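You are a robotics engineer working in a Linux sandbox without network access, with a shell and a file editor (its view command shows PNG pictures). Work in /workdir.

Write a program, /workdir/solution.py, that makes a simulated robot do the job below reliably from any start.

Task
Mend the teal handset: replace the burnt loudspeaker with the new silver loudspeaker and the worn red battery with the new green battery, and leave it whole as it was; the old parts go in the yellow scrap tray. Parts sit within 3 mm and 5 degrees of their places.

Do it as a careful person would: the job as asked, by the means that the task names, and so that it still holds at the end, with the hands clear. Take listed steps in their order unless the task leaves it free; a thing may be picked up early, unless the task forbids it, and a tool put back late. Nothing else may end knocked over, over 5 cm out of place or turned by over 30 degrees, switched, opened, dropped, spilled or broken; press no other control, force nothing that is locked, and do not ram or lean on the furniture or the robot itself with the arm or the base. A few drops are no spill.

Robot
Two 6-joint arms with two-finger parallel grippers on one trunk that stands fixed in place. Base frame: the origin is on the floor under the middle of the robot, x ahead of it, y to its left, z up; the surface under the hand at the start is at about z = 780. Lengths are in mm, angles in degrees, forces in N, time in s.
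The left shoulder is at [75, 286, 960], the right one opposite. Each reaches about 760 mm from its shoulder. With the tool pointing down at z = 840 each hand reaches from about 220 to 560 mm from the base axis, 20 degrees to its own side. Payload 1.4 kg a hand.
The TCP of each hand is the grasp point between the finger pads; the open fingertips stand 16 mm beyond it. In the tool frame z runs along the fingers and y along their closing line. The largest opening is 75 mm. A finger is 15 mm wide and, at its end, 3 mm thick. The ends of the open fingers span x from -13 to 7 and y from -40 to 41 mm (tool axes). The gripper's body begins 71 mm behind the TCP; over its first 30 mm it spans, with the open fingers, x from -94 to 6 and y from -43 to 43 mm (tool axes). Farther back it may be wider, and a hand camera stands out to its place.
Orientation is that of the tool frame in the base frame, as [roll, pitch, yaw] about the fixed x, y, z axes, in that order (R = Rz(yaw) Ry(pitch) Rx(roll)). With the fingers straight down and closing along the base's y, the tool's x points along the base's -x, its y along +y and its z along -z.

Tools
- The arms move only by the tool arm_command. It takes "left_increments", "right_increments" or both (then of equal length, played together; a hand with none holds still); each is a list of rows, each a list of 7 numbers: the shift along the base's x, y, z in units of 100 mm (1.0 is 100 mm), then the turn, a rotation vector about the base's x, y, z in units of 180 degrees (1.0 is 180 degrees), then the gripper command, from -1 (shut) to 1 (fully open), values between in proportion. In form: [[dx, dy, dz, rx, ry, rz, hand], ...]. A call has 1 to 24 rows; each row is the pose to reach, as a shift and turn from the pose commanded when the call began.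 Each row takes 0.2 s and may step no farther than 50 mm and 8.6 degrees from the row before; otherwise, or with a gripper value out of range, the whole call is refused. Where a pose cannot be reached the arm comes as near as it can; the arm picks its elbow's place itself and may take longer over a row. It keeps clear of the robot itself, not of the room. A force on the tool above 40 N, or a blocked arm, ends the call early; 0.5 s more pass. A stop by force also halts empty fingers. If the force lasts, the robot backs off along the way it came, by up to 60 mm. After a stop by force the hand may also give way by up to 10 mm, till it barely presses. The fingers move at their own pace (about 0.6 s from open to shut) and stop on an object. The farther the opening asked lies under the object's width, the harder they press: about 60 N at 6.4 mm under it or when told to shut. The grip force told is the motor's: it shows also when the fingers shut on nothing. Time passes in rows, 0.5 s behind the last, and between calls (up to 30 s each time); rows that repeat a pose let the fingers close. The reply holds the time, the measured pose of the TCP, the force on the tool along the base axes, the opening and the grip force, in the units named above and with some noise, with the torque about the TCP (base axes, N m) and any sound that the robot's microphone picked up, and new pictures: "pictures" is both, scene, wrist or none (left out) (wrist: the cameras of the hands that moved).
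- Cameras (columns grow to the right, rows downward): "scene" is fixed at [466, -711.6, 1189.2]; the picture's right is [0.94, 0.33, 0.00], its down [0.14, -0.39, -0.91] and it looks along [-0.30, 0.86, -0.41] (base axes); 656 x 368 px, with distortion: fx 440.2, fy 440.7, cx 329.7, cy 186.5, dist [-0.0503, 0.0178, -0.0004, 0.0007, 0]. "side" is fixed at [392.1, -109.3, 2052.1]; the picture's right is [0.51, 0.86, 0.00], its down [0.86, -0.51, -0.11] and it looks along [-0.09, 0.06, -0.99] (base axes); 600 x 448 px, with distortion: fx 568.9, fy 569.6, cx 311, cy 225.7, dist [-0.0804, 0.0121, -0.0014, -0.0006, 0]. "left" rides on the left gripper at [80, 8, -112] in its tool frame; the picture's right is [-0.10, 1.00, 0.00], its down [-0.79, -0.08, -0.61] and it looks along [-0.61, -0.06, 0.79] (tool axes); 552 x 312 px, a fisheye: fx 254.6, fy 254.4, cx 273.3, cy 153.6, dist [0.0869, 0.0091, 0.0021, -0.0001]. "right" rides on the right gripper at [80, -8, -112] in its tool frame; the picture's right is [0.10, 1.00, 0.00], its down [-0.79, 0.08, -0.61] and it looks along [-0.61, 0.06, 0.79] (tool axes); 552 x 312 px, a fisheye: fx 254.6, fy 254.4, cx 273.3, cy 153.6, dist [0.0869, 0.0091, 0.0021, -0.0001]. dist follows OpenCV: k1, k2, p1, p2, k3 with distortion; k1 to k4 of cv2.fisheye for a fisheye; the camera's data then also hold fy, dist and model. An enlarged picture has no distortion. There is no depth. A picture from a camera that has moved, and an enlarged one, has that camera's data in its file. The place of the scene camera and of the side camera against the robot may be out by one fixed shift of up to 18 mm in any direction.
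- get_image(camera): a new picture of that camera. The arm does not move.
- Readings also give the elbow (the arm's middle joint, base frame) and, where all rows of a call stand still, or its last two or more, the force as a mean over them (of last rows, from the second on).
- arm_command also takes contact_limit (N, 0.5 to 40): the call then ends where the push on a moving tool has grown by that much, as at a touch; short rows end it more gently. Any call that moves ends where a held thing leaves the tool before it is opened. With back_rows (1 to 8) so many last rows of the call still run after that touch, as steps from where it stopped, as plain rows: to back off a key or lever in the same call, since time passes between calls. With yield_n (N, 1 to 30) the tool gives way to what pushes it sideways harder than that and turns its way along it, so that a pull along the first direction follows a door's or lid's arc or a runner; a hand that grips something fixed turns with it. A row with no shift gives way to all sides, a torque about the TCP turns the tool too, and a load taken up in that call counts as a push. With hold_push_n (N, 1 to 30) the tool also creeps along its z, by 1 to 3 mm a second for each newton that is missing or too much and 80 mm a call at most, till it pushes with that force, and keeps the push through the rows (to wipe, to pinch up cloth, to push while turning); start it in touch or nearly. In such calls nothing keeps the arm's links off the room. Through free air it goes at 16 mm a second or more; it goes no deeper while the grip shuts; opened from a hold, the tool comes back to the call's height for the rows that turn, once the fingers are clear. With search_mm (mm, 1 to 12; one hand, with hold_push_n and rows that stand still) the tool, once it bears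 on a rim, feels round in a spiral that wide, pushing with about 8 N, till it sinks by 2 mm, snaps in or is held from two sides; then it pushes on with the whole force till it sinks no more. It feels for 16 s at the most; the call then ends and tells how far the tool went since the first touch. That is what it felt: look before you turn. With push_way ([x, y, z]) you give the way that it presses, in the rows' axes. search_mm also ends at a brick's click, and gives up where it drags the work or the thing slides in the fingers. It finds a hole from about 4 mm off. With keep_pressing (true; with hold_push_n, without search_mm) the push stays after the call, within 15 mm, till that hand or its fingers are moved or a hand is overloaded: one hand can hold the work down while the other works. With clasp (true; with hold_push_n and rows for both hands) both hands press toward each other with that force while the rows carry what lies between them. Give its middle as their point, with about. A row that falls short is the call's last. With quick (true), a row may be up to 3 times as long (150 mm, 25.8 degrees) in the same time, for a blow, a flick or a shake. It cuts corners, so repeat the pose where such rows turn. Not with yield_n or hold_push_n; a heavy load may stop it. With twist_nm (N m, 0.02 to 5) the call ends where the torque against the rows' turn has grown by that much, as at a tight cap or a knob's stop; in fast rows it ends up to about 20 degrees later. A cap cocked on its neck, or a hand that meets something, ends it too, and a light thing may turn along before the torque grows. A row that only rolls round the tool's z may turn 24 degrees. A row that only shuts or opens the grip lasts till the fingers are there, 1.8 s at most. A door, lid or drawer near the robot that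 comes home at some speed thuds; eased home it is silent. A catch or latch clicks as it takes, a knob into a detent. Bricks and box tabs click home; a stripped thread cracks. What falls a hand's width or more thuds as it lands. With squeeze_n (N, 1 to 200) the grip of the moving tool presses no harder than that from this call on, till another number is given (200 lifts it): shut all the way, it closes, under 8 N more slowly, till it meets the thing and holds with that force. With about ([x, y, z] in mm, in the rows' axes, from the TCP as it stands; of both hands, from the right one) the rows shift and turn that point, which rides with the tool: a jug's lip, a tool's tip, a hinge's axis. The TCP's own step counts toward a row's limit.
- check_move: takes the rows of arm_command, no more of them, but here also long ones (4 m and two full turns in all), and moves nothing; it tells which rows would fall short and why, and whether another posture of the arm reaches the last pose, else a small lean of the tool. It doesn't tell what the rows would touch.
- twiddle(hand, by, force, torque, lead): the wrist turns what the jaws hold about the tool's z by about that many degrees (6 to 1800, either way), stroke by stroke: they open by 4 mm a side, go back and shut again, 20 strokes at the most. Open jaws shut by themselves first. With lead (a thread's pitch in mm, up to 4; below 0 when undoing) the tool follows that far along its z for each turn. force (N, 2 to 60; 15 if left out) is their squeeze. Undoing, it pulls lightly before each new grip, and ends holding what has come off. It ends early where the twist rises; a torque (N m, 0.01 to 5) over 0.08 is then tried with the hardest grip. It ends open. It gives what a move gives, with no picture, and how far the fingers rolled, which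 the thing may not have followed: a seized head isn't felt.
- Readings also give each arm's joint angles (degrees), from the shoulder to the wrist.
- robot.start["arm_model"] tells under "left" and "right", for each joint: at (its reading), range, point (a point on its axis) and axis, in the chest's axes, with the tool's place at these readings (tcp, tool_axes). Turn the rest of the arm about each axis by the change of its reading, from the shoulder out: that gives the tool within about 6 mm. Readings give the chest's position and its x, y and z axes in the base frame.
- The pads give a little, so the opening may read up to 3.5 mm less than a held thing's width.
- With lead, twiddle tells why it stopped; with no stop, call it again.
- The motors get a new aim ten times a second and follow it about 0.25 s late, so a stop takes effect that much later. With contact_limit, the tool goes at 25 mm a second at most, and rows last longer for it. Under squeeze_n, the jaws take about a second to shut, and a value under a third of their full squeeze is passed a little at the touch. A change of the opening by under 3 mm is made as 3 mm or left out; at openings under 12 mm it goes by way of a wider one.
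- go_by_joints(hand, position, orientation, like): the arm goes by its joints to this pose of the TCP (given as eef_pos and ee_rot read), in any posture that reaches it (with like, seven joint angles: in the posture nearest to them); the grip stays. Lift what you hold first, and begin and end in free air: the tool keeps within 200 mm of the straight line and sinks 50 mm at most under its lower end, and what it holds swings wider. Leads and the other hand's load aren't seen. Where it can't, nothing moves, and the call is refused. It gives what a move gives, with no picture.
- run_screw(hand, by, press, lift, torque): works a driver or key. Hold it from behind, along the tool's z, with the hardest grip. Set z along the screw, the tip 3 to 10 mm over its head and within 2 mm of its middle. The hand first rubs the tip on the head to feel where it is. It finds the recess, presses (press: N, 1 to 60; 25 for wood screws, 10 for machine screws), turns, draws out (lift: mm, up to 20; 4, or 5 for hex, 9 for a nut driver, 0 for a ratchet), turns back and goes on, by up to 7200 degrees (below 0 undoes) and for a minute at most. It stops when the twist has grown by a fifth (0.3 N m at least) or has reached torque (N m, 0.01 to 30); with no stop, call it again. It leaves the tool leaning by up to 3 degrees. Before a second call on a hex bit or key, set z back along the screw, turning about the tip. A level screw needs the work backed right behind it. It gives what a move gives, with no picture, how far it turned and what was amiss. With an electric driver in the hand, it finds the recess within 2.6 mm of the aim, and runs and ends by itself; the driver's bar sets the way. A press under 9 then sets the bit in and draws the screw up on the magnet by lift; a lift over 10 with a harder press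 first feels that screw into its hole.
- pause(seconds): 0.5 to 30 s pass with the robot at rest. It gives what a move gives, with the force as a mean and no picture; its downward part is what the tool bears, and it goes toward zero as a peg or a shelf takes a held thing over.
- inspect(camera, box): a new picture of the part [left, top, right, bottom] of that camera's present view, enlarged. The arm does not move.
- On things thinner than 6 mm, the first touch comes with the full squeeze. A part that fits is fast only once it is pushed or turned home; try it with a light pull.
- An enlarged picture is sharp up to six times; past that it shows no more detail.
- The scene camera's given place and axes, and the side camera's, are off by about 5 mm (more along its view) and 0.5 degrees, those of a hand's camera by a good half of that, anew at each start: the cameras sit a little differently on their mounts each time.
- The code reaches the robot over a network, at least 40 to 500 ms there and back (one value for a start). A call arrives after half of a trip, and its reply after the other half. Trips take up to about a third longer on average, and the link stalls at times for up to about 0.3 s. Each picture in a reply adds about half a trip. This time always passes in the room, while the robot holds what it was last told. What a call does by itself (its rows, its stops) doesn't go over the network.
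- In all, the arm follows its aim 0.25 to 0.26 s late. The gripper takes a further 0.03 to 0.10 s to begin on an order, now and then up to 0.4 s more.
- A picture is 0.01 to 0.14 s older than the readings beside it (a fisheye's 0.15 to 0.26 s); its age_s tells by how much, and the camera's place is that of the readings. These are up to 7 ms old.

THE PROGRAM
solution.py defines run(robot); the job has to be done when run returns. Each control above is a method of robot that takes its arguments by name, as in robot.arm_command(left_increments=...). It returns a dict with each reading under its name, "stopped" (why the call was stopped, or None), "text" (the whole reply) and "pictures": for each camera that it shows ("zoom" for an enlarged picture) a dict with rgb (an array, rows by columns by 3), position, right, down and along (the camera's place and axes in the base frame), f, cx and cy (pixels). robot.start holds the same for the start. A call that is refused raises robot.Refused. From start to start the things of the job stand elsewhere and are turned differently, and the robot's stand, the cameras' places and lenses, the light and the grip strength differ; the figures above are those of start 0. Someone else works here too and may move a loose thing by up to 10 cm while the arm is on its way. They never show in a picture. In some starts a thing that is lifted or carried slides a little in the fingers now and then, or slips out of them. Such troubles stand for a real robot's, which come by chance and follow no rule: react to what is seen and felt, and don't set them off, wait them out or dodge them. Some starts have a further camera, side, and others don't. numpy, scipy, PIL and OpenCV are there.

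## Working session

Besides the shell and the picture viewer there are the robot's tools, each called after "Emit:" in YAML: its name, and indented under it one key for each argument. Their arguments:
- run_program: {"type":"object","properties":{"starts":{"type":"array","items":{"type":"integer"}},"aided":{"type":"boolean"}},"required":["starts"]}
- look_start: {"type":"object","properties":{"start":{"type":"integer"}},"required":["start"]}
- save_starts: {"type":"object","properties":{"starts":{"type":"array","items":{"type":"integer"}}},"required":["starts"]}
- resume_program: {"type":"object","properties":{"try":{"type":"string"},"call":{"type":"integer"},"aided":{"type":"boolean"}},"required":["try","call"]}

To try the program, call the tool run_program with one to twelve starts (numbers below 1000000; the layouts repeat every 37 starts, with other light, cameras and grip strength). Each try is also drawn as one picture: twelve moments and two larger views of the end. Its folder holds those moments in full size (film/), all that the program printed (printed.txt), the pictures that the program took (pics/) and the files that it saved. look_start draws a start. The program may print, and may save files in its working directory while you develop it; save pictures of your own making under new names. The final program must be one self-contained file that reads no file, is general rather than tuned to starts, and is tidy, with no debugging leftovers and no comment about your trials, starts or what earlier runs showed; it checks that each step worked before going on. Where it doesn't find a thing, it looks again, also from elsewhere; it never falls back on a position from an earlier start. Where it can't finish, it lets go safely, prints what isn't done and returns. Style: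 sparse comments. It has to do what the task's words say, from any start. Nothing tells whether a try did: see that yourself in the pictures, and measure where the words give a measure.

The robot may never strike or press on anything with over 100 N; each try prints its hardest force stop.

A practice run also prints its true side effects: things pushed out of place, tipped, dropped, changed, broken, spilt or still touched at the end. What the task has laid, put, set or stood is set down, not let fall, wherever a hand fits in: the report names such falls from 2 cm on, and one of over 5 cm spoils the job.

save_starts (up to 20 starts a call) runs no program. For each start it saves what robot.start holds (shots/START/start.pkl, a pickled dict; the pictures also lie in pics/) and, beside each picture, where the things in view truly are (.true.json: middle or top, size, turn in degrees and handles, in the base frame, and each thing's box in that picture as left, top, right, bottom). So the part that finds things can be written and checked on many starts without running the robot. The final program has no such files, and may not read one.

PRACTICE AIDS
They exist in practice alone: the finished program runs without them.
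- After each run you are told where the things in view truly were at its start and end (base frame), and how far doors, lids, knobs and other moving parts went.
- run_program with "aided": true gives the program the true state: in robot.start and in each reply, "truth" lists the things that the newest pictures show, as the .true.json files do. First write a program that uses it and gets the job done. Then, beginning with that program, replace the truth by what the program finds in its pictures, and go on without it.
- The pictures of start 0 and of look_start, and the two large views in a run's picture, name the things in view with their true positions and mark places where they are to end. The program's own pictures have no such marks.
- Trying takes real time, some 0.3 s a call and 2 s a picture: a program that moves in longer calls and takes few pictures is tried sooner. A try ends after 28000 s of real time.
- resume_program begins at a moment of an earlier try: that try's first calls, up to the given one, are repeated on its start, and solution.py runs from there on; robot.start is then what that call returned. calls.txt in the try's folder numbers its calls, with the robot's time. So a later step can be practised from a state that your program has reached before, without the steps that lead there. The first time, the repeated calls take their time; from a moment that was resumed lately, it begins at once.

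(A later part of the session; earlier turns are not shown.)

```bash
cd /workdir && ls && wc -l src/*.py dev/debug.py solution.py && cat b.sh && cat src/d_job.py
```

```text
__pycache__
b.sh
camtool.py
dev
mont.py
ov.py
pics
pre.sh
runs
shots
solution.py
src
src_old1
start0
x.sh
   295 src/a_core.py
   100 src/b_models.py
   266 src/c_hand.py
   517 src/d_job.py
   128 dev/debug.py
  1307 solution.py
  2613 total
#!/bin/bash
# ./b.sh ['python statements']  : development build
cd /workdir; cat src/*.py dev/debug.py > solution.py; echo "$1" >> solution.py; python3 -m py_compile solution.py

# ---------------------------------------------------------------- things

class Thing:
    """Something to be found, and the pose at which it was last seen."""

    def __init__(self, name, edges, solid, mark, round=False):
        self.name, self.edges, self.solid, self.mark = name, edges, solid, mark
        self.round = round
        self.bottom, self.top, self.middle = solid[:, 2].min(), solid[:, 2].max(), (solid.min(0) + solid.max(0)) / 2
        self.grip = (0, 25)
        self.pose = None

    def lying(self, T):
        """The pose flat on the table below this one."""
        x, y, _ = apply(T, self.middle)
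        return shift(x, y, TABLE - self.bottom) @ turn(z=yaw_of(T)) @ shift(*-self.middle[:2])

    def turned(self, T, *angles):
        """The pose turned about the middle of its mark."""
        return T @ shift(*self.mark.middle) @ turn(*angles) @ shift(*np.negative(self.mark.middle))

    def away(self, start, end):
        """Shift of its middle and turn from one pose to another, in the axes of the first."""
        return np.r_[apply(inv(start) @ end, self.middle) - self.middle, rotvec(inv(start) @ end)]


class Part(Thing):
    """Something to be gripped. `width` is the opening read in the grip, `entry` the height above its seat at
    which it starts to go in. The right hand fits a long part by `right_y`, to keep the handset's end in view."""

    def __init__(self, name, edges, solid, mark, grip, width, spread, squeeze, entry, lean, press=None, right_y=None, round=False):
        super().__init__(name, edges, solid, mark, round)
        self.grip, self.width, self.spread, self.squeeze = grip, width, spread, squeeze
        self.entry, self.lean, self.press = entry, lean, press
        self.right_y = grip[0] if right_y is None else right_y

    def entered(self, miss):
        return norm(miss[:2]) < 1.6 and miss[2] < self.entry - 0.4 and norm(miss[3:]) < (5 if self.round else 3)


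def battery(colour):
    return Part(f'{colour} battery', battery_edges(colour), BATTERY_SOLID, Mark(colour, 42, 61, (0, -9, 29)),
                grip=(-9, 26.2), width=41, spread=52, squeeze=60, entry=8, lean=20)


SOCKET_RIM = 2.25


def speaker(name, edges, colour):
    return Part(f'{name} loudspeaker', edges, SPEAKER_SOLID, Mark(colour, 12.3, 12.3, (0, 42, 23)), round=True,
                grip=(42, 21.3), width=18.7, spread=32, squeeze=30, entry=SOCKET_RIM - 0.5, lean=10)


# ---------------------------------------------------------------- the job

Plan = namedtuple('Plan', 'lean yaw y hand goal')
TRIES = 8
FREE_SPOTS = ((-105, 200), (-105, 60), (-105, -50), (-5, 335), (-105, 340))


class Job:
    def __init__(self, robot):
        self.robot = robot
        self.hands = [Hand(robot, 'left'), Hand(robot, 'right')]
        self.cover = Part('cover', COVER, COVER_SOLID, Mark('teal', 55, 127, (0, 0, 33)),
                          grip=(12, 26.8), width=54, spread=66, squeeze=60, entry=7, lean=30, press=33, right_y=-12)
        self.frame = Part('inner frame', FRAME + WELL, FRAME_SOLID, Mark('light', 41, 60, (0, -9, 23)),
                          grip=(12, 27.3), width=48.6, spread=64, squeeze=60, entry=2, lean=30, press=23, right_y=-31)
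        self.red, self.green = battery('red'), battery('green')
        self.burnt, self.silver = speaker('burnt', BURNT, 'red'), speaker('silver', SILVER, 'gold')
        self.parts = [self.cover, self.frame, self.red, self.green, self.burnt, self.silver]
        self.tray = Thing('scrap tray', TRAY, TRAY_SOLID, Mark('gold', 100, 130, (0, 0, 18)))
        self.tray.grip = (15, 25)
        self.handset = Thing('handset', CLOSED, HOLDER_SOLID, self.cover.mark)
        self.inside = [self.burnt, self.frame, self.red, self.cover]
        self.block = None

    def other(self, hand):
        return self.hands[hand is self.hands[0]]

    def loose(self):
        return [part for part in self.parts if part not in self.inside and part.pose is not None]

    def on_handset(self, part, place):
        return norm(part.away(self.handset.pose, place)[:2]) < 25

    def set_inside(self, parts):
        """Note what the handset holds, from the bottom up, and so what it looks like."""
        self.inside, handset = parts, self.handset
        if self.cover in parts:
            handset.edges, handset.mark = CLOSED, self.cover.mark
        elif self.frame in parts:
            handset.edges = FRAMED + (WELL if parts[-1] is self.frame else parts[-1].edges)
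            handset.mark = parts[-1].mark
        else:
            handset.edges, handset.mark = BARE + (parts[-1].edges if parts else []), Mark('teal', 54, 126, (0, 0, 21))

    # ------------------------------------------------------------ seeing

    def see(self, hand, thing, guess):
        """The pose of a thing that is near the guess, or None."""
        view = hand.look(apply(guess, thing.solid))
        self.other(hand).hide_in(view)
        if thing not in self.parts:
            for part in self.loose():
                if part is not self.other(hand).load and (abs(apply(inv(guess) @ part.pose, part.middle)[:2]) < (60, 100)).all():
                    view.hidden.append(apply(inv(view.camera) @ part.pose, part.solid))
        yaws = (0,) if thing.round else (-6, -3, 0, 3, 6)
        found = match(view, thing.edges, guess, yaws)
        if thing in self.parts and not thing.round and thing is not hand.load:  # it may lie the other way round, or lean
            for angles in ((0, 0, 180), (0, 20, 0), (0, -20, 0), (18, 0, 0), (-18, 0, 0)):
                if found.share < 0.85:
                    found = max(found, match(view, thing.edges, thing.turned(guess, *angles), yaws), key=merit)
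        height = apply(found.pose, thing.solid)[:, 2].min() - TABLE
        if found.share > 0.72 and found.count > 25 and -20 < height < CARRY + 25:
            return found.pose
        return None

    def hints(self, views, thing, near, reach):
        """Poses that the colours in the pictures suggest for a thing, turned as little as may be."""
        found = [patch for view in views for patch in patches(view, thing.mark, apply(near, thing.mark.middle), reach)[:3]]
        for _, T in sorted(found, key=lambda patch: patch[0]):
            angle = 0 if thing.round else (yaw_of(T) - yaw_of(near) + 90) % 180 - 90
            yield shift(*T[:3, 3]) @ turn(z=yaw_of(near) + angle) @ shift(*np.negative(thing.mark.middle))

    def spot(self, hand, thing, near):
        """Look for a thing from where the hand is, and note its pose."""
        seen = self.see(hand, thing, near)
        if seen is None:
            hints = self.hints([hand.look_around()], thing, levelled(near), 170)
            seen = next((T for T in (self.see(hand, thing, hint) for hint in hints) if T is not None), None)
        if seen is not None:
            thing.pose = seen
        return seen is not None

    def places(self, thing):
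        """Where to look for a thing, the likeliest place first."""
        pictures = self.robot.start['pictures']
        if thing.pose is None:
            centre = shift(430, 0) if self.handset.pose is None else self.handset.pose
            near, reach = thing.lying(centre @ shift(*-thing.middle)), 300
            yield from self.hints([View(picture) for picture in pictures.values()], thing, near, reach)
        else:
            near, reach = levelled(thing.pose), 160
            yield thing.pose
        views = [View(self.robot.get_image(camera=name)['pictures'][name]) for name in ('side', 'scene') if name in pictures]
        yield from self.hints(views, thing, near, reach)
        for angle in np.radians((90, 270, 180, 0, 135, 225, 45, 315)):
            yield shift(0.65 * reach * np.cos(angle), 0.65 * reach * np.sin(angle)) @ near

    def go_over(self, hand, thing, place):
        """Bring an empty hand to where its camera has a good view of a place, if it reaches that far."""
        above = shift(*apply(place, (0, thing.grip[0], 0))[:2], TABLE + 55) @ turn(z=np.clip(yaw_of(place), -35, 35))
        for yaw, most in ((0, 24), (45, 40)):
            lean = hand.lean_for([above], 0, 0, yaw, most, spare=3)
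            if lean is not None:
                self.other(hand).rest()
                hand.grip = 1.0
                hand.travel(above @ hand.grasp(0, 0, lean, yaw) @ shift(z=-30))
                return True
        return False

    def handiest(self, thing, place):
        """The hands, the one that works most upright at a place first."""
        leans = {hand: hand.lean_for([place], *thing.grip) for hand in self.hands}
        return sorted(self.hands, key=lambda hand: (90 if leans[hand] is None else leans[hand]) + 5 * hand.resting)

    def find(self, thing, hands=None):
        """Find a thing with the first of the hands that gets there, and return that hand."""
        tried = []
        for place in self.places(thing):
            at = apply(place, thing.middle)
            if all(norm(at - other) > 40 for other in tried):
                tried.append(at)
                hand = next((hand for hand in hands or self.handiest(thing, place) if self.go_over(hand, thing, place)), None)
                if hand and self.spot(hand, thing, place):
                    return hand
        raise Trouble(f'the {thing.name} was not found')

    def follow(self, hand, thing):
        """Measure a thing again that should be where it was."""
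        hand.settle()
        seen = self.see(hand, thing, thing.pose)
        if seen is None or norm(thing.away(thing.pose, seen)) > 18:
            raise Trouble(f'the {thing.name} is not where it was')
        if thing is hand.load:
            seen = hand.raised(thing, seen, hand.seen_low)
            hand.held = inv(seen) @ hand.pose
        thing.pose = seen

    def misfit(self, hand, part):
        """How far a part is from its seat in the handset."""
        self.follow(hand, part)
        self.follow(hand, self.handset)
        miss = part.away(self.handset.pose, part.pose)
        if part.round and part is not hand.load:  # a small disc's bearing is seen well, its distance is not
            miss = part.away(self.handset.pose, hand.raised(part, part.pose, -miss[2]))
        return miss

    # ------------------------------------------------------------ getting ready

    def calibrate(self, hand):
        """Learn a hand's errors from the closed handset, which lies level."""
        known = self.handset.pose
        self.find(self.handset, [hand])
        self.go_over(hand, self.handset, self.handset.pose)
        self.follow(hand, self.handset)
        seen = self.handset.pose
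        agrees = known is not None and norm(self.handset.away(seen, known)) < 35
        seen = hand.straighten(seen, yaw_of(known if agrees else seen))
        true = self.handset.pose = self.handset.lying(known if agrees else seen)
        hand.offset = shift(*difference(seen, true)[:3]) @ hand.offset
        for yaw, most in ((0, 24), (45, 44)):
            lean = hand.lean_for([true], -22 + 20 * hand.sign, 45, yaw, most)
            if lean is not None:
                return hand.find_tips((true @ hand.grasp(0, 0, lean, yaw))[:3, :3], apply(true, (0, -22, 33)))
        raise Trouble(f'the {hand.side} hand does not reach the handset')

    def find_spares(self):
        self.find(self.green)
        self.block = apply(self.green.pose, BLOCK_SOLID)
        self.silver.pose = self.green.pose @ shift(y=6.8)

    # ------------------------------------------------------------ taking and laying

    def free_spots(self, part):
        """Poses for a part on the table, clear of the other things."""
        others = [thing for thing in self.loose() + [self.tray, self.handset] if thing is not part]
        taken = [self.block] + [apply(thing.pose, thing.solid) for thing in others]
        spots = [part.lying(shift(x, y) @ self.handset.pose @ shift(*-part.middle)) for x, y in FREE_SPOTS]
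        return [spot for spot in spots if not any(overlap(apply(spot, part.solid), solid) for solid in taken)]

    def plan(self, part, start, goals):
        """How a part is moved most upright to one of the goals, or None."""
        plans = []
        for goal, hand, yaw in product(goals, self.hands, (0, 30) if part.round else (0,)):
            y = part.right_y if hand.sign < 0 and self.on_handset(part, goal) else part.grip[0]
            lean = hand.lean_for([start, goal], y, part.grip[1], yaw)
            if lean is not None:
                plans.append(Plan(lean, yaw, y, hand, goal))
        return min(plans, key=lambda plan: max(plan.lean, part.lean - 16) + plan.yaw / 10, default=None)

    def fetch(self, part, goals):
        """Take a part with a hand that can bring it to one of the goals, by way of the table if that is better."""
        start = self.handset.pose if part in self.inside else part.pose
        plan = self.plan(part, start, goals)
        if plan is None or plan.lean > part.lean:
            relays = [(self.plan(part, start, [spot]), self.plan(part, spot, goals)) for spot in self.free_spots(part)]
            first, second = min(filter(all, relays), key=lambda legs: legs[0].lean + legs[1].lean, default=(None, None))
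            if first and (plan is None or (first if part in self.inside else second).lean < plan.lean - 6):
                self.take(part, first, deeper=2 * (part is self.silver))
                self.lay(first.hand, first.goal)
                plan = second
        if plan is None:
            self.find(self.handset if part in self.inside else part)
            raise Trouble(f'the {part.name} is out of reach')
        self.take(part, plan)
        return plan.hand, plan.goal

    def take(self, part, plan, deeper=0):
        hand, thing = plan.hand, self.handset if part in self.inside else part
        expected = thing.pose
        if self.find(thing, [hand, self.other(hand)]) is not hand or norm(thing.away(expected, thing.pose)[:2]) > 30:
            raise Trouble(f'the {thing.name} has been moved')
        hand.grip = part.spread / 37.5 - 1
        self.reach(hand, thing, hand.grasp(plan.y, part.grip[1] - deeper, plan.lean, plan.yaw), part.top)
        hand.close_on(part)
        part.pose, hand.held = thing.pose, inv(thing.pose) @ hand.pose
        self.set_inside([other for other in self.inside if other is not part])
        if part.press and self.on_handset(part, part.pose):
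            self.pull_off(hand)
        hand.rise()
        self.follow(hand, part)

    def reach(self, hand, thing, grasp, top):
        """Bring the fingers down round a thing, looking again at each height. If they meet something, below its top will do."""
        stages = [(30, 6, 15), (11, 3, 4), (0, 2.5, 0.65)]
        for k in range(14):
            height, aside, below = stages[0]
            hand.move(thing.pose @ shift(z=height) @ grasp, step=4 + height)
            self.follow(hand, thing)
            tips = (inv(thing.pose) @ hand.pose)[:3, 3]
            miss = tips - grasp[:3, 3] - (0, 0, height)
            stands = hand.force[2] > 5 and tips[2] < top - 0.7
            if norm(miss[:2]) < aside and (abs(miss[2]) < below + 0.07 * k or stands):
                stages.pop(0)
                if not stages:
                    return
            elif height < 30 and (norm(miss[:2]) > 7 or hand.force[2] > 13):
                break
        raise Trouble(f'the fingers did not get round the {thing.name}')

    def hold_down(self, hand, force):
        """Press the holder onto the table with shut fingers, coming in low under the other arm."""
        at = self.handset.pose[:3, 3]
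        room = np.clip(min((norm((at - hand.chest - hand.points[0])[:2]) - 395) / 90, (at[0] - 345) / 70), 0, 1)
        bearing = turn(z=-hand.sign * (18 + 22 * room))
        press = shift(-35, -10 * hand.sign, 12) @ bearing @ turn(y=-42 - 13 * room) @ hand.grasp(0, 0, 0)
        hand.grip, hand.helping = -1.0, True
        hand.travel(self.handset.pose @ press @ shift(z=-75))
        seen = self.see(hand, Thing('holder', FROM_THE_SIDE, HOLDER_SOLID, None), self.handset.pose)
        if seen is None:
            raise Trouble('the holder was not made out')
        hand.move(seen @ shift(z=14) @ press @ shift(z=-10))
        hand.move(seen @ shift(z=4) @ press, step=6)
        if norm((inv(seen) @ hand.pose - press)[:2, 3]) < 6:
            hand.push(np.array([0, 0, -8.0]), force, 8)
            hand.push((seen @ bearing)[:3, :3] @ (-2.7, 0, -5.4), force, 70)
        if hand.force[2] < force / 2:
            raise Trouble('the holder could not be held down')

    def pull_off(self, hand):
        """Pull a part off its catches; the other hand helps where the holder's weight is not enough."""
        hand.stuck = True
        if not hand.pull(11):
            helper = self.other(hand)
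            self.hold_down(helper, 16)
            if not hand.pull(36):
                raise Trouble(f'the {hand.load.name} did not come off')
            self.stand_back(helper)

    def stand_back(self, helper):
        helper.ease()
        helper.helping = False
        helper.move(shift(z=8) @ helper.pose @ shift(z=-70), step=20)
        helper.rest()

    def lay(self, hand, place):
        hand.travel(place @ hand.held)
        hand.move(shift(z=10) @ place @ hand.held, step=10)
        hand.touch_down()
        hand.release()

    def carry_over(self, hand, thing, place):
        """Carry the load over a place on a thing, and measure both."""
        for _ in range(3):
            expected = thing.pose
            hand.travel(expected @ place @ hand.held)
            self.follow(hand, hand.load)
            if not self.spot(hand, thing, expected):
                break
            if norm(thing.away(expected, thing.pose)[:2]) < 15:
                return
        raise Trouble(f'the {thing.name} is not where it was')

    def let_go(self):
        """Get both hands free and clear of the work, with what they held set down."""
        for hand in self.hands:
            if hand.helping:
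                self.stand_back(hand)
        for hand in self.hands:
            hand.ease()
            if hand.stuck:
                hand.release()
            elif hand.load:
                part = hand.load
                spots = [spot for spot in self.free_spots(part) if hand.reaches(spot @ hand.held)] or [part.lying(part.pose)]
                self.lay(hand, min(spots, key=lambda spot: norm(part.away(part.pose, spot)[:2])))
            hand.rise()

    # ------------------------------------------------------------ steps

    def park(self, part):
        self.lay(*self.fetch(part, self.free_spots(part)))

    def in_tray(self, part):
        self.find(part, [self.find(self.tray)])
        x, y, z = apply(inv(self.tray.pose) @ part.pose, part.middle)
        return abs(x) < 40 and abs(y) < 55 and z < 18

    def discard(self, part, y):
        if part not in self.inside and self.in_tray(part):
            return
        place = shift(0, y, 4 - part.bottom) @ shift(*-part.middle[:2])
        hand, _ = self.fetch(part, [self.tray.pose @ place])
        self.carry_over(hand, self.tray, place)
        self.lay(hand, self.tray.pose @ place)
        if not self.in_tray(part):
            raise Trouble(f'the {part.name} is not in the tray')

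    def install(self, part):
        if norm(part.away(self.handset.pose, part.pose)[:2]) > 8 or not part.entered(self.misfit(self.find(part), part)):
            hand, _ = self.fetch(part, [self.handset.pose])
            self.carry_over(hand, self.handset, np.eye(4))
            self.insert(hand, part)
            hand.release()
            part.pose = self.handset.pose
        self.seat(part)
        self.set_inside(self.inside + [part])

    def gauge(self, hand, part):
        """Stand a loudspeaker on the rim of its socket, to learn how far its height is misjudged."""
        for height in (11, 6):
            hand.move(self.handset.pose @ shift(x=-4.5, z=height) @ hand.held, step=4)
            miss = self.misfit(hand, part)
        hand.nudge((0, 0, SOCKET_RIM - 5 - miss[2]), 5)
        miss = self.misfit(hand, part)
        if 2.5 < norm(miss[:2]) < 9 and abs(miss[2] - SOCKET_RIM) < 3:
            hand.seen_low += SOCKET_RIM - miss[2]
        hand.nudge((0, 0, 10), 4)
        self.misfit(hand, part)

    def feel_in(self, hand, part):
        """Whether a lowered part goes into its seat, if need be with a little stirring."""
        for radius in (0, 3.5):
            if radius:
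                hand.play(spiral(radius))
            miss = self.misfit(hand, part)
            # Fingertips that stand on the socket's rim may keep a centred loudspeaker from sinking.
            if part.entered(miss) or (part.round and norm(miss[:2]) < 0.7 and miss[2] < SOCKET_RIM + 0.6):
                return True
        return False

    def insert(self, hand, part):
        """Line the part up over its seat, feel it in and take it down."""
        hover = part.entry + 3
        for _ in range(3):
            if part.round:
                self.gauge(hand, part)
            for height in (hover + 6, hover, hover, hover, hover):
                hand.move(self.handset.pose @ shift(z=height) @ hand.held, step=4)
                miss = self.misfit(hand, part)
                if height == hover and (abs(miss[:2]) < 0.7).all():
                    break
            hand.nudge(self.handset.pose[:3, :3] @ (0, 0, part.entry - 4.5 - miss[2]), 5)
            if self.feel_in(hand, part):
                hand.nudge((0, 0, -max(0, part.entry - 2)), 4)
                return
            hand.nudge((0, 0, 10), 4)
        raise Trouble(f'the {part.name} did not go in')

    def seat(self, part):
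        """Check that a part lies in its seat, and press it home if it snaps in."""
        hand = self.find(part)
        if not part.entered(self.misfit(hand, part)):
            raise Trouble(f'the {part.name} does not lie in its seat')
        snapped = False
        for y in (0, 0, 20, -30) if part.press else ():
            lean = hand.lean_for([self.handset.pose], y, part.press)
            if lean is None:
                continue
            hand.grip = -1.0
            for height in (15, 2):
                hand.move(self.handset.pose @ hand.grasp(y, part.press + 1 + height, lean), step=height + 5)
            snapped = hand.push(self.handset.pose[:3, :3] @ (0, 0, -3), 45, 60)
            hand.ease()
            hand.rise()
            if snapped:
                break
        if part.press:
            self.find(part, [hand])
        miss = self.misfit(hand, part)
        if norm(miss[:2]) > 2 or miss[2] > (0.5 if part.press and not snapped else 1.5):
            raise Trouble(f'the {part.name} is not home')

    def stand_clear(self):
        for hand in self.hands:
            hand.rest()

    def persist(self, step, *arguments):
        """Do a step, starting it afresh from what is seen whenever it goes wrong, and tell whether it worked."""
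        for _ in range(TRIES):
            try:
                self.let_go()
                step(*arguments)
                return True
            except (Trouble, self.robot.Refused) as trouble:
                print(f'Trouble: {trouble}.')
        return False

    def steps(self):
        """The steps in their order; the last two check that the old parts still lie in the tray."""
        left, right = self.hands
        return [
            ('look at the handset with the right hand', self.calibrate, right),
            ('find the spare parts', self.find_spares),
            ('look at the handset with the left hand', self.calibrate, left),
            ('find the scrap tray', self.find, self.tray),
            ('take the cover off', self.park, self.cover),
            ('scrap the red battery', self.discard, self.red, -15),
            ('take the inner frame off', self.park, self.frame),
            ('scrap the burnt loudspeaker', self.discard, self.burnt, 38),
            ('fit the silver loudspeaker', self.install, self.silver),
            ('fit the inner frame', self.install, self.frame),
            ('fit the green battery', self.install, self.green),
            ('fit the cover', self.install, self.cover),
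            ('scrap the red battery', self.discard, self.red, -15),
            ('scrap the burnt loudspeaker', self.discard, self.burnt, 38),
        ]


def overlap(a, b, gap=6):
    return (a.min(0) < b.max(0) + gap)[:2].all() and (b.min(0) < a.max(0) + gap)[:2].all()


def spiral(radius, count=22, turns=2.5):
    """Rows that wind outwards and come back to the middle."""
    share = np.arange(1, count + 1) / count
    reach = radius * np.minimum(1, np.minimum(2 * share, 8 * (1 - share)))
    angle = 2 * np.pi * turns * share
    return [np.r_[r * np.cos(a), r * np.sin(a), 0, 0, 0, 0] for r, a in zip(reach, angle)] + [STILL] * 2


def run(robot):
    job = Job(robot)
    done = {name: False for name, *_ in job.steps()}
    for name, step, *arguments in job.steps():
        done[name] = job.persist(step, *arguments)
        only_scrap_astray = step == job.discard and arguments[0] not in job.inside
        if not done[name] and not only_scrap_astray:
            break
    done['take the hands clear'] = job.persist(job.stand_clear)
    if all(done.values()):
        print('The handset is mended and the old parts are in the scrap tray.')
    else:
        print('Not done: ' + '; '.join(name for name in done if not done[name]) + '.')
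```

```bash
cd /workdir && cat src/a_core.py src/b_models.py
```

```text
"""Replace the loudspeaker and the battery of the teal handset.

Poses are 4 x 4 matrices in mm. Every part is modelled where it sits in the handset: the origin is on
the table under the holder's middle, y runs towards the loudspeaker and z up. A hand's readings are
some millimetres and degrees off, so each hand steers by what its own camera sees of a thing.
"""
from collections import namedtuple
from itertools import product

import cv2
import numpy as np
from numpy.linalg import inv, norm
from scipy.ndimage import gaussian_filter1d
from scipy.spatial.transform import Rotation

TABLE = 780.0


class Trouble(Exception):
    """A step that did not work."""


# ---------------------------------------------------------------- geometry

def pose(axes=np.eye(3), at=(0, 0, 0)):
    T = np.eye(4)
    T[:3, :3], T[:3, 3] = axes, at
    return T


def shift(x=0.0, y=0.0, z=0.0):
    return pose(at=(x, y, z))


def turn(x=0.0, y=0.0, z=0.0):
    return pose(Rotation.from_rotvec([x, y, z], degrees=True).as_matrix())


def apply(T, points):
    return np.asarray(points, float) @ T[:3, :3].T + T[:3, 3]


def rotvec(T):
    return Rotation.from_matrix(T[:3, :3]).as_rotvec(degrees=True)


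def yaw_of(T):
    return np.degrees(np.arctan2(T[1, 0], T[0, 0]))


def levelled(T):
    return pose(turn(z=yaw_of(T))[:3, :3], T[:3, 3])


def difference(start, end):
    """Shift and turn from one pose to another, along and about the base's axes."""
    return np.r_[end[:3, 3] - start[:3, 3], rotvec(end @ inv(start))]


def moved(start, way):
    return pose((turn(*way[3:]) @ start)[:3, :3], start[:3, 3] + way[:3])


DOWN = turn(y=180)


# ---------------------------------------------------------------- pictures

COLOURS = {
    'teal': (-1.0, 0.1, 0.9), 'green': (-0.6, 1.2, -0.6), 'red': (1.0, -0.5, -0.5),
    'gold': (0.5, 0.5, -1.0), 'light': (0.33, 0.33, 0.33), 'cyan': (-0.4, 0.7, 0.5), 'brown': (2.0, -0.7, -1.3),
}


class View:
    """A picture and its camera."""

    def __init__(self, picture):
        self.rgb, self.f, self.centre = picture['rgb'], picture['f'], np.array([picture['cx'], picture['cy']])
        self.lens, self.dist = picture.get('model'), picture.get('dist')
        u, _, v = np.linalg.svd(np.array([picture['right'], picture['down'], picture['along']], float).T)
        self.camera = pose(u @ v, picture['position'])
        self.size = np.array(self.rgb.shape[1::-1])
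        self.hidden = []
        self.channels = {}

    def pixels(self, X):
        """Pixels of points given in the camera's frame."""
        if self.dist is None:
            return X[:, :2] / X[:, 2:] * self.f + self.centre
        k, r = self.dist, np.maximum(norm(X[:, :2], axis=1), 1e-9)
        angle = np.arctan2(r, X[:, 2])
        if self.lens == 'fisheye':
            radius = angle * (1 + k[0] * angle ** 2 + k[1] * angle ** 4)
        else:
            t = np.tan(np.minimum(angle, 1.1))
            radius = t * (1 + k[0] * t ** 2 + k[1] * t ** 4)
        return X[:, :2] * (radius / r)[:, None] * self.f + self.centre

    def channel(self, name):
        if name not in self.channels:
            rgb = cv2.GaussianBlur(self.rgb.astype(np.float32), (0, 0), 0.7)
            if name == 'steel':
                self.channels[name] = 5 * (rgb[..., 2] - rgb[..., 0]) / (rgb[..., 2] + rgb[..., 0] + 20)
            else:
                self.channels[name] = rgb @ np.float32(COLOURS[name]) / 100
        return self.channels[name]

    def sample(self, name, u):
        u = u.astype(np.float32)
        return cv2.remap(self.channel(name), u[..., 0], u[..., 1], cv2.INTER_LINEAR, borderMode=cv2.BORDER_REPLICATE)

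    def shows(self, X, solids=()):
        """Which points lie in the picture and outside the outlines of the convex solids."""
        mask = np.zeros(self.rgb.shape[:2], np.uint8)
        for solid in list(solids) + self.hidden:
            solid = solid[solid[:, 2] > 5]
            if len(solid) > 2:
                hull = cv2.convexHull(self.pixels(solid).clip(-2e4, 2e4).astype(np.int32))
                cv2.fillConvexPoly(mask, hull, 1)
                cv2.polylines(mask, [hull], True, 1, 6)
        u = self.pixels(X)
        seen = (u > 3).all(1) & (u < self.size - 4).all(1) & (X[:, 2] > 10)
        seen[seen] = mask[u[seen, 1].astype(int), u[seen, 0].astype(int)] == 0
        return seen


# ---------------------------------------------------------------- fitting edges

# The colour channel falls (sign 1) or rises (sign -1) along `out`. `wall` keeps only the points whose
# wall faces the camera (1) or faces away (-1); `under` are solids of the same model that hide them.
Edge = namedtuple('Edge', 'points along out channel sign wall weight under')
Fit = namedtuple('Fit', 'pose share count')


def outline(width, length, radius, middle=(0, 0), step=2.0):
    """Points and outward normals round a rectangle with rounded corners."""
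    points, normals = [], []
    for k, corner in enumerate(((1, 1), (-1, 1), (-1, -1), (1, -1))):
        n = np.array([np.cos(k * np.pi / 2), np.sin(k * np.pi / 2)])
        reach, half = (width / 2, length / 2 - radius) if k % 2 == 0 else (length / 2, width / 2 - radius)
        count = int(2 * half / step + 0.5)
        for s in (np.arange(count) + 0.5) / max(count, 1):
            points.append(n * reach + np.array([-n[1], n[0]]) * (2 * s - 1) * half)
            normals.append(n)
        count = int(radius * np.pi / 2 / step + 0.5)
        for s in (np.arange(count) + 0.5) / max(count, 1):
            n = np.array([np.cos((k + s) * np.pi / 2), np.sin((k + s) * np.pi / 2)])
            points.append(np.multiply(corner, (width / 2 - radius, length / 2 - radius)) + radius * n)
            normals.append(n)
    return np.array(points) + middle, np.array(normals)


def circle(diameter, middle=(0, 0), step=1.5):
    return outline(diameter, diameter, diameter / 2, middle, step)


def joined(outlines):
    return tuple(np.concatenate(column) for column in zip(*outlines))


def edge(shape, z, channel, sign=1, wall=0, weight=1.0, where=None, under=()):
    points, normals = shape
    keep = slice(None) if where is None else where(*points.T)
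    points, normals = np.insert(points[keep], 2, z, axis=1), np.insert(normals[keep], 2, 0, axis=1)
    return Edge(points, np.cross([0, 0, 1], normals), normals, channel, sign, wall, weight, under)


def prism(width, length, radius, bottom, top, middle=(0, 0)):
    points = outline(width, length, radius, middle, 3)[0]
    return np.concatenate([np.insert(points, 2, z, axis=1) for z in (bottom, top)])


def visible(view, T, e):
    """The visible points of an edge, with their pixels and their normals in the picture."""
    keep = e.wall * ((inv(T)[:3, 3] - e.points) * e.out).sum(1) >= 0
    keep &= view.shows(apply(T, e.points), [apply(T, solid) for solid in e.under])
    points = e.points[keep]
    u = view.pixels(apply(T, points))
    n = (view.pixels(apply(T, points + 0.1 * e.along[keep])) - u)[:, ::-1] * [1, -1]
    n *= np.sign(((view.pixels(apply(T, points + 0.1 * e.out[keep])) - u) * n).sum(1))[:, None]
    return points, u, n / np.maximum(norm(n, axis=1), 1e-9)[:, None]


def strongest(view, e, u, n, radius):
    """The strongest step of the edge's colour along each normal, and whether it is clear."""
    s = np.arange(-radius - 2, radius + 2.01, 0.5)
    grid, side = u[:, None] + n[:, None] * s[None, :, None], (n[:, ::-1] * [1, -1])[:, None]
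    profile = sum(view.sample(e.channel, grid + k * side) for k in (-1.5, 0, 1.5)) / 3
    step = -2 * e.sign * gaussian_filter1d(profile, 1.5, axis=1, order=1)
    k, i = step[:, 4:-4].argmax(1) + 4, np.arange(len(u))
    a, b, c = step[i, k - 1], step[i, k], step[i, k + 1]
    offset = s[k] + 0.25 * (a - c) / np.minimum(a - 2 * b + c, -1e-6)
    return u + n * offset.clip(-radius, radius)[:, None], (b > 0.035) & (abs(offset) < radius)


def fit(view, model, guess, radii=(12, 6, 3, 2), stiff=0.5):
    """Pose of a model near the guess. `stiff` holds its turn to the guess, in pixels a degree."""
    T = first = inv(view.camera) @ guess
    prior = np.repeat([(57.3 * stiff) ** 2, 0.0025], 3)
    for radius in radii:
        rows = []
        for e in model:
            points, u, n = visible(view, T, e)
            if len(points):
                found, clear = strongest(view, e, u, n, radius)
                rows.append((points, found, n, clear * e.weight))
        if not rows:
            return Fit(guess, 0.0, 0)
        points, found, n, weight = (np.concatenate(column) for column in zip(*rows))
        for k in range(8):
            X = apply(T, points)
            middle, miss = X.mean(0), ((view.pixels(X) - found) * n).sum(1)
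            J = np.c_[n / X[:, 2:], -(n * X[:, :2]).sum(1) / X[:, 2] ** 2] * view.f
            J = np.c_[np.cross(X - middle, J), J]
            w = weight / (1 + (miss / max(0.8, radius / (1.5 + 0.5 * k))) ** 2) ** 2
            away = np.r_[np.radians(rotvec(T @ inv(first))), middle - apply(first, points).mean(0)]
            d = -np.linalg.solve(J.T @ (J * w[:, None]) + np.diag(prior), J.T @ (w * miss) + prior * away)
            T = shift(*(middle + d[3:])) @ turn(*np.degrees(d[:3])) @ shift(*-middle) @ T
    good = (weight > 0) & (abs(miss) < max(1.3, 0.25 * view.f / middle[2]))
    return Fit(view.camera @ T, good.mean(), int(good.sum()))


def slide(view, model, guess, reach, step):
    """The guess, slid across the picture to where it fits the model best, and the score there."""
    steps = np.arange(-reach, reach + 0.1, step)
    moves = np.stack(np.meshgrid(steps, steps, 0), -1).reshape(-1, 3)
    T, score = inv(view.camera) @ guess, np.zeros(len(moves))
    for e in model:
        points, _, n = (column[::2] for column in visible(view, T, e))
        if len(points):
            X = apply(T, points)[None] + moves[:, None]
            u = view.pixels(X.reshape(-1, 3)).reshape(len(moves), -1, 2)
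            n = n * max(2, 0.7 * step * view.f / X[..., 2].mean())
            contrast = e.sign * (view.sample(e.channel, u - n) - view.sample(e.channel, u + n))
            score += e.weight * contrast.clip(-0.1, 0.3).sum(1)
    return score.max(), view.camera @ shift(*moves[score.argmax()]) @ T


def match(view, model, guess, yaws):
    """The best fit of a model within two centimetres or so of the guess."""
    middle = apply(guess, np.concatenate([e.points for e in model]).mean(0))
    ray = view.camera[:3, 3] - middle
    scale = view.f / norm(ray)
    radii = (int(np.clip(2.2 * scale, 6, 26)), int(np.clip(scale, 4, 10)), 3, 2)
    fits = [fit(view, model, slide(view, model, guess, 4.8, 0.8)[1], radii)]
    if fits[0].share < 0.93:
        starts = [slide(view, model, shift(*(middle + rise * ray / norm(ray))) @ turn(z=yaw) @ shift(*-middle) @ guess, 21, 1.75)
                  for yaw in yaws for rise in (-24, -12, 0, 12, 24)]
        fits += [fit(view, model, start, radii) for _, start in sorted(starts, key=lambda start: -start[0])[:4]]
        fits.append(fit(view, model, max(fits, key=merit).pose, radii))
    return max(fits, key=merit)


def merit(found):
    return found.share * found.count


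# ---------------------------------------------------------------- finding by colour

# A patch of colour that gives a thing away: its size, and its middle in the thing's frame.
Mark = namedtuple('Mark', 'colour width length middle')


def from_above(view, centre, reach, step):
    """The picture laid on the level plane through the centre: rows along y, columns along x."""
    steps = np.arange(-reach, reach + 0.1, step)
    grid = np.stack(np.broadcast_arrays(steps[None], steps[:, None], 0.0), -1) + centre
    X = apply(inv(view.camera), grid.reshape(-1, 3))
    u = view.pixels(X).reshape(len(steps), -1, 2).astype(np.float32)
    return cv2.remap(view.rgb, u, None, cv2.INTER_LINEAR).astype(np.float32), view.shows(X).reshape(u.shape[:2])


def patches(view, mark, centre, reach=220):
    """The misfit and pose of patches like the mark, the likeliest first."""
    step = min(2, mark.width / 12)
    rgb, seen = from_above(view, centre, reach, step)
    tint = rgb @ np.float32(COLOURS[mark.colour]) / (rgb.mean(2) + 20 if mark.colour != 'light' else 255)
    tint, found = cv2.GaussianBlur(tint, (0, 0), 0.8) * seen, []
    for level in np.arange(0.15, 1.3, 0.1):
        for contour in cv2.findContours(np.uint8(tint > level), cv2.RETR_LIST, cv2.CHAIN_APPROX_SIMPLE)[0]:
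            at, size, angle = cv2.minAreaRect(contour)
            size = (np.array(size) + 1) * step
            if size[0] > size[1]:
                size, angle = size[::-1], angle + 90
            misfit = abs(np.log(size / (mark.width, mark.length))).sum()
            misfit += max(0, 0.7 - cv2.contourArea(contour) * step ** 2 / (size - step + 1e-6).prod())
            at = np.array(at) * step - reach
            if misfit < 0.8:
                found.append((misfit + norm(at) / reach / 4 - 0.8 * level, at, (angle + 90) % 180 - 90))
    kept = []
    for misfit, at, angle in sorted(found, key=lambda f: f[0]):
        if all(norm(at - other) > mark.width / 2 for _, other, _ in kept):
            kept.append((misfit, at, angle))
    return [(misfit, shift(*centre) @ shift(*at) @ turn(z=angle)) for misfit, at, angle in kept]

# ---------------------------------------------------------------- models

def holder_edges(under):
    jaws = outline(33.45, 152.45, 0.3, step=1)
    return [
        edge(jaws, 18.7, 'light', wall=-1, where=lambda x, y: abs(y) > 65, under=under),
        edge(jaws, 18, 'light', wall=1, weight=0.3, where=lambda x, y: (abs(y) > 65) & (abs(x) > 5), under=under),
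        edge(outline(40, 127.45, 0, step=1.5), 18.7, 'light', sign=-1, wall=1, where=lambda x, y: abs(x) < 15, under=under),
        edge(outline(91.9, 176, 6.3, step=3), 11.35, 'steel', wall=-1, weight=0.3,
             where=lambda x, y: (y > 0) | (abs(x) > 9), under=under),
        edge(outline(54.1, 125.7, 7), 12.7, 'teal', wall=1, weight=0.5, where=lambda x, y: abs(x) > 19),
    ]


def pad_edges(opening):
    """The outline of the two fingertips against the teal cover, in the frame of their flat ends."""
    points, along, out = [], [], []
    for side in (1, -1):
        y = side * opening / 2
        for a, b, n, count in (((4.5, y, 0), (-4.5, y, 0), (0, -side, 0), 10),
                               ((-6.5, y, -1), (-14, y, -7.5), (0, -side, 0), 6),
                               ((5.3, y + 0.4 * side, 0), (5.3, y + 0.9 * side, 0), (1, 0, 1), 3),
                               ((5.7, y + 1.7 * side, 0.25), (5.7, y + 2.2 * side, 0.25), (1, 0, 1), 3)):
            points += list(np.linspace(a, b, count))
            along += [np.subtract(b, a)] * count
            out += [n] * count
    return [Edge(np.array(points), np.array(along), np.array(out, float), 'cyan', -1, 0, 1.0, ())]


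def finger_solids(opening):
    profile = ((7, -7, 1, 4), (7, -35, -24, 9), (7, -95, -61, 30))
    solids = [np.array([(x, side * (opening / 2 + t), z) for near, far, z, thick in pair
                        for x in (near, far) for t in (-1, thick)])
              for side in (1, -1) for pair in (profile[:2], profile[1:])]
    return solids + [np.array([(x, y, z) for x in (7, -95) for y in (-60, 60) for z in (-61, -86)], float)]


def polygon(corners, step=1.5):
    """Points and outward normals along corners given anticlockwise."""
    sides = []
    for a, b in zip(np.array(corners, float), np.roll(corners, -1, axis=0)):
        count = int(norm(b - a) / step)
        sides.append((np.linspace(a, b, count + 2)[1:-1], np.tile((b - a)[::-1] * [1, -1] / norm(b - a), (count, 1))))
    return joined(sides)


def battery_edges(colour):
    return [
        edge(outline(42, 60.7, 1, (0, -8.95)), 28.8, colour, wall=-1),
        edge(outline(16.9, 12.4, 1.2, (0.05, -11.3), 1.5), 29.1, colour, sign=-1, weight=0.5),
        edge(outline(19.4, 6.8, 0, (-7.55, 13.55), 1.5), 29.1, colour, sign=-1),
    ]


def disc_edges(colour, sign):
    """The raised middle of a loudspeaker."""
    return [edge(circle(12.27, (0, 42), 0.7), z, colour, sign, wall) for z, wall in ((23, -1), (22.6, 1))]


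COVER_SOLID = prism(55, 126.8, 7, 24, 33)
FRAME_SOLID = np.r_[prism(54, 126, 7, 21, 23), prism(49.6, 122, 6, 19, 31)]
BATTERY_SOLID = prism(42, 60.7, 1, 23, 29, (0, -8.95))
SPEAKER_SOLID = prism(20, 20, 10, 17, 23, (0, 42))
BODY_SOLID = prism(54, 126, 7, 12, 21)
HOLDER_SOLID = np.r_[prism(92, 176, 6, 0, 12), COVER_SOLID]
TRAY_SOLID = prism(100, 130, 10, 0, 20)
BLOCK_SOLID = prism(84, 120, 1, 9, 15, (-6, 12.5))

COVER = [
    edge(outline(55.05, 126.4, 7), 32.3, 'teal', wall=-1),
    edge(outline(55, 126.6, 7), 24.2, 'teal', wall=1, weight=0.4),
    edge(circle(8.35, (18.1, 41.05), 0.8), 32.9, 'light'),
    edge(circle(6.1, (18.1, 41.05), 0.8), 32.9, 'light', sign=-1),
]
CONTACTS = joined([outline(3, 4.2, 0, (x, -41.9), 1.2) for x in (-15.95, -10.9, -5.9)])
FRAME = [
    edge(circle(8.35, (14.9, 40.9), 1), 31.05, 'light'),
    edge(circle(6.65, (14.9, 40.9), 1), 31.05, 'light', sign=-1),
    edge(CONTACTS, 31.05, 'gold', weight=0.5, where=lambda x, y: y < -40),
]
WELL = [
    edge(outline(41.1, 60, 1, (0, -8.9)), 22.75, 'light', wall=-1),
    edge(outline(42.7, 61.75, 0, (0, -8.8)), 31, 'light', wall=1, where=lambda x, y: (y < -23) | (y > 5)),
    edge(polygon([(0.05, -32.9), (4.1, -22.1), (-4, -22.1)]), 22.7, 'light', sign=-1),
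]
RIM = [
    edge(outline(54, 126, 7, (0, 0.1)), 21, 'teal', wall=-1),
    edge(outline(49.5, 121.6, 5.1), 20.9, 'teal', sign=-1, weight=0.5),
    edge(outline(36.2, 29.55, 0.5, (0, -4.9)), 17.05, 'light'),
]
SEAM = [edge(outline(53.6, 125.4, 7, (0.1, 0.2)), 20.6, 'teal', sign=-1, wall=1, weight=0.5)]
FOOT = [edge(outline(92, 176, 6.3, step=3), 2.5, 'steel', wall=1, weight=0.7)]
BURNT, SILVER = disc_edges('brown', -1), disc_edges('gold', 1)
TRAY = [edge(outline(100, 130, 10, step=3), 19, 'gold', where=lambda x, y: (abs(x) < 40) | (abs(y) < 55))]

CLOSED = holder_edges([BODY_SOLID, COVER_SOLID]) + COVER
FRAMED = holder_edges([BODY_SOLID, FRAME_SOLID]) + FRAME + SEAM
BARE = holder_edges([BODY_SOLID]) + RIM
FROM_THE_SIDE = holder_edges([BODY_SOLID, COVER_SOLID]) + SEAM + FOOT
```

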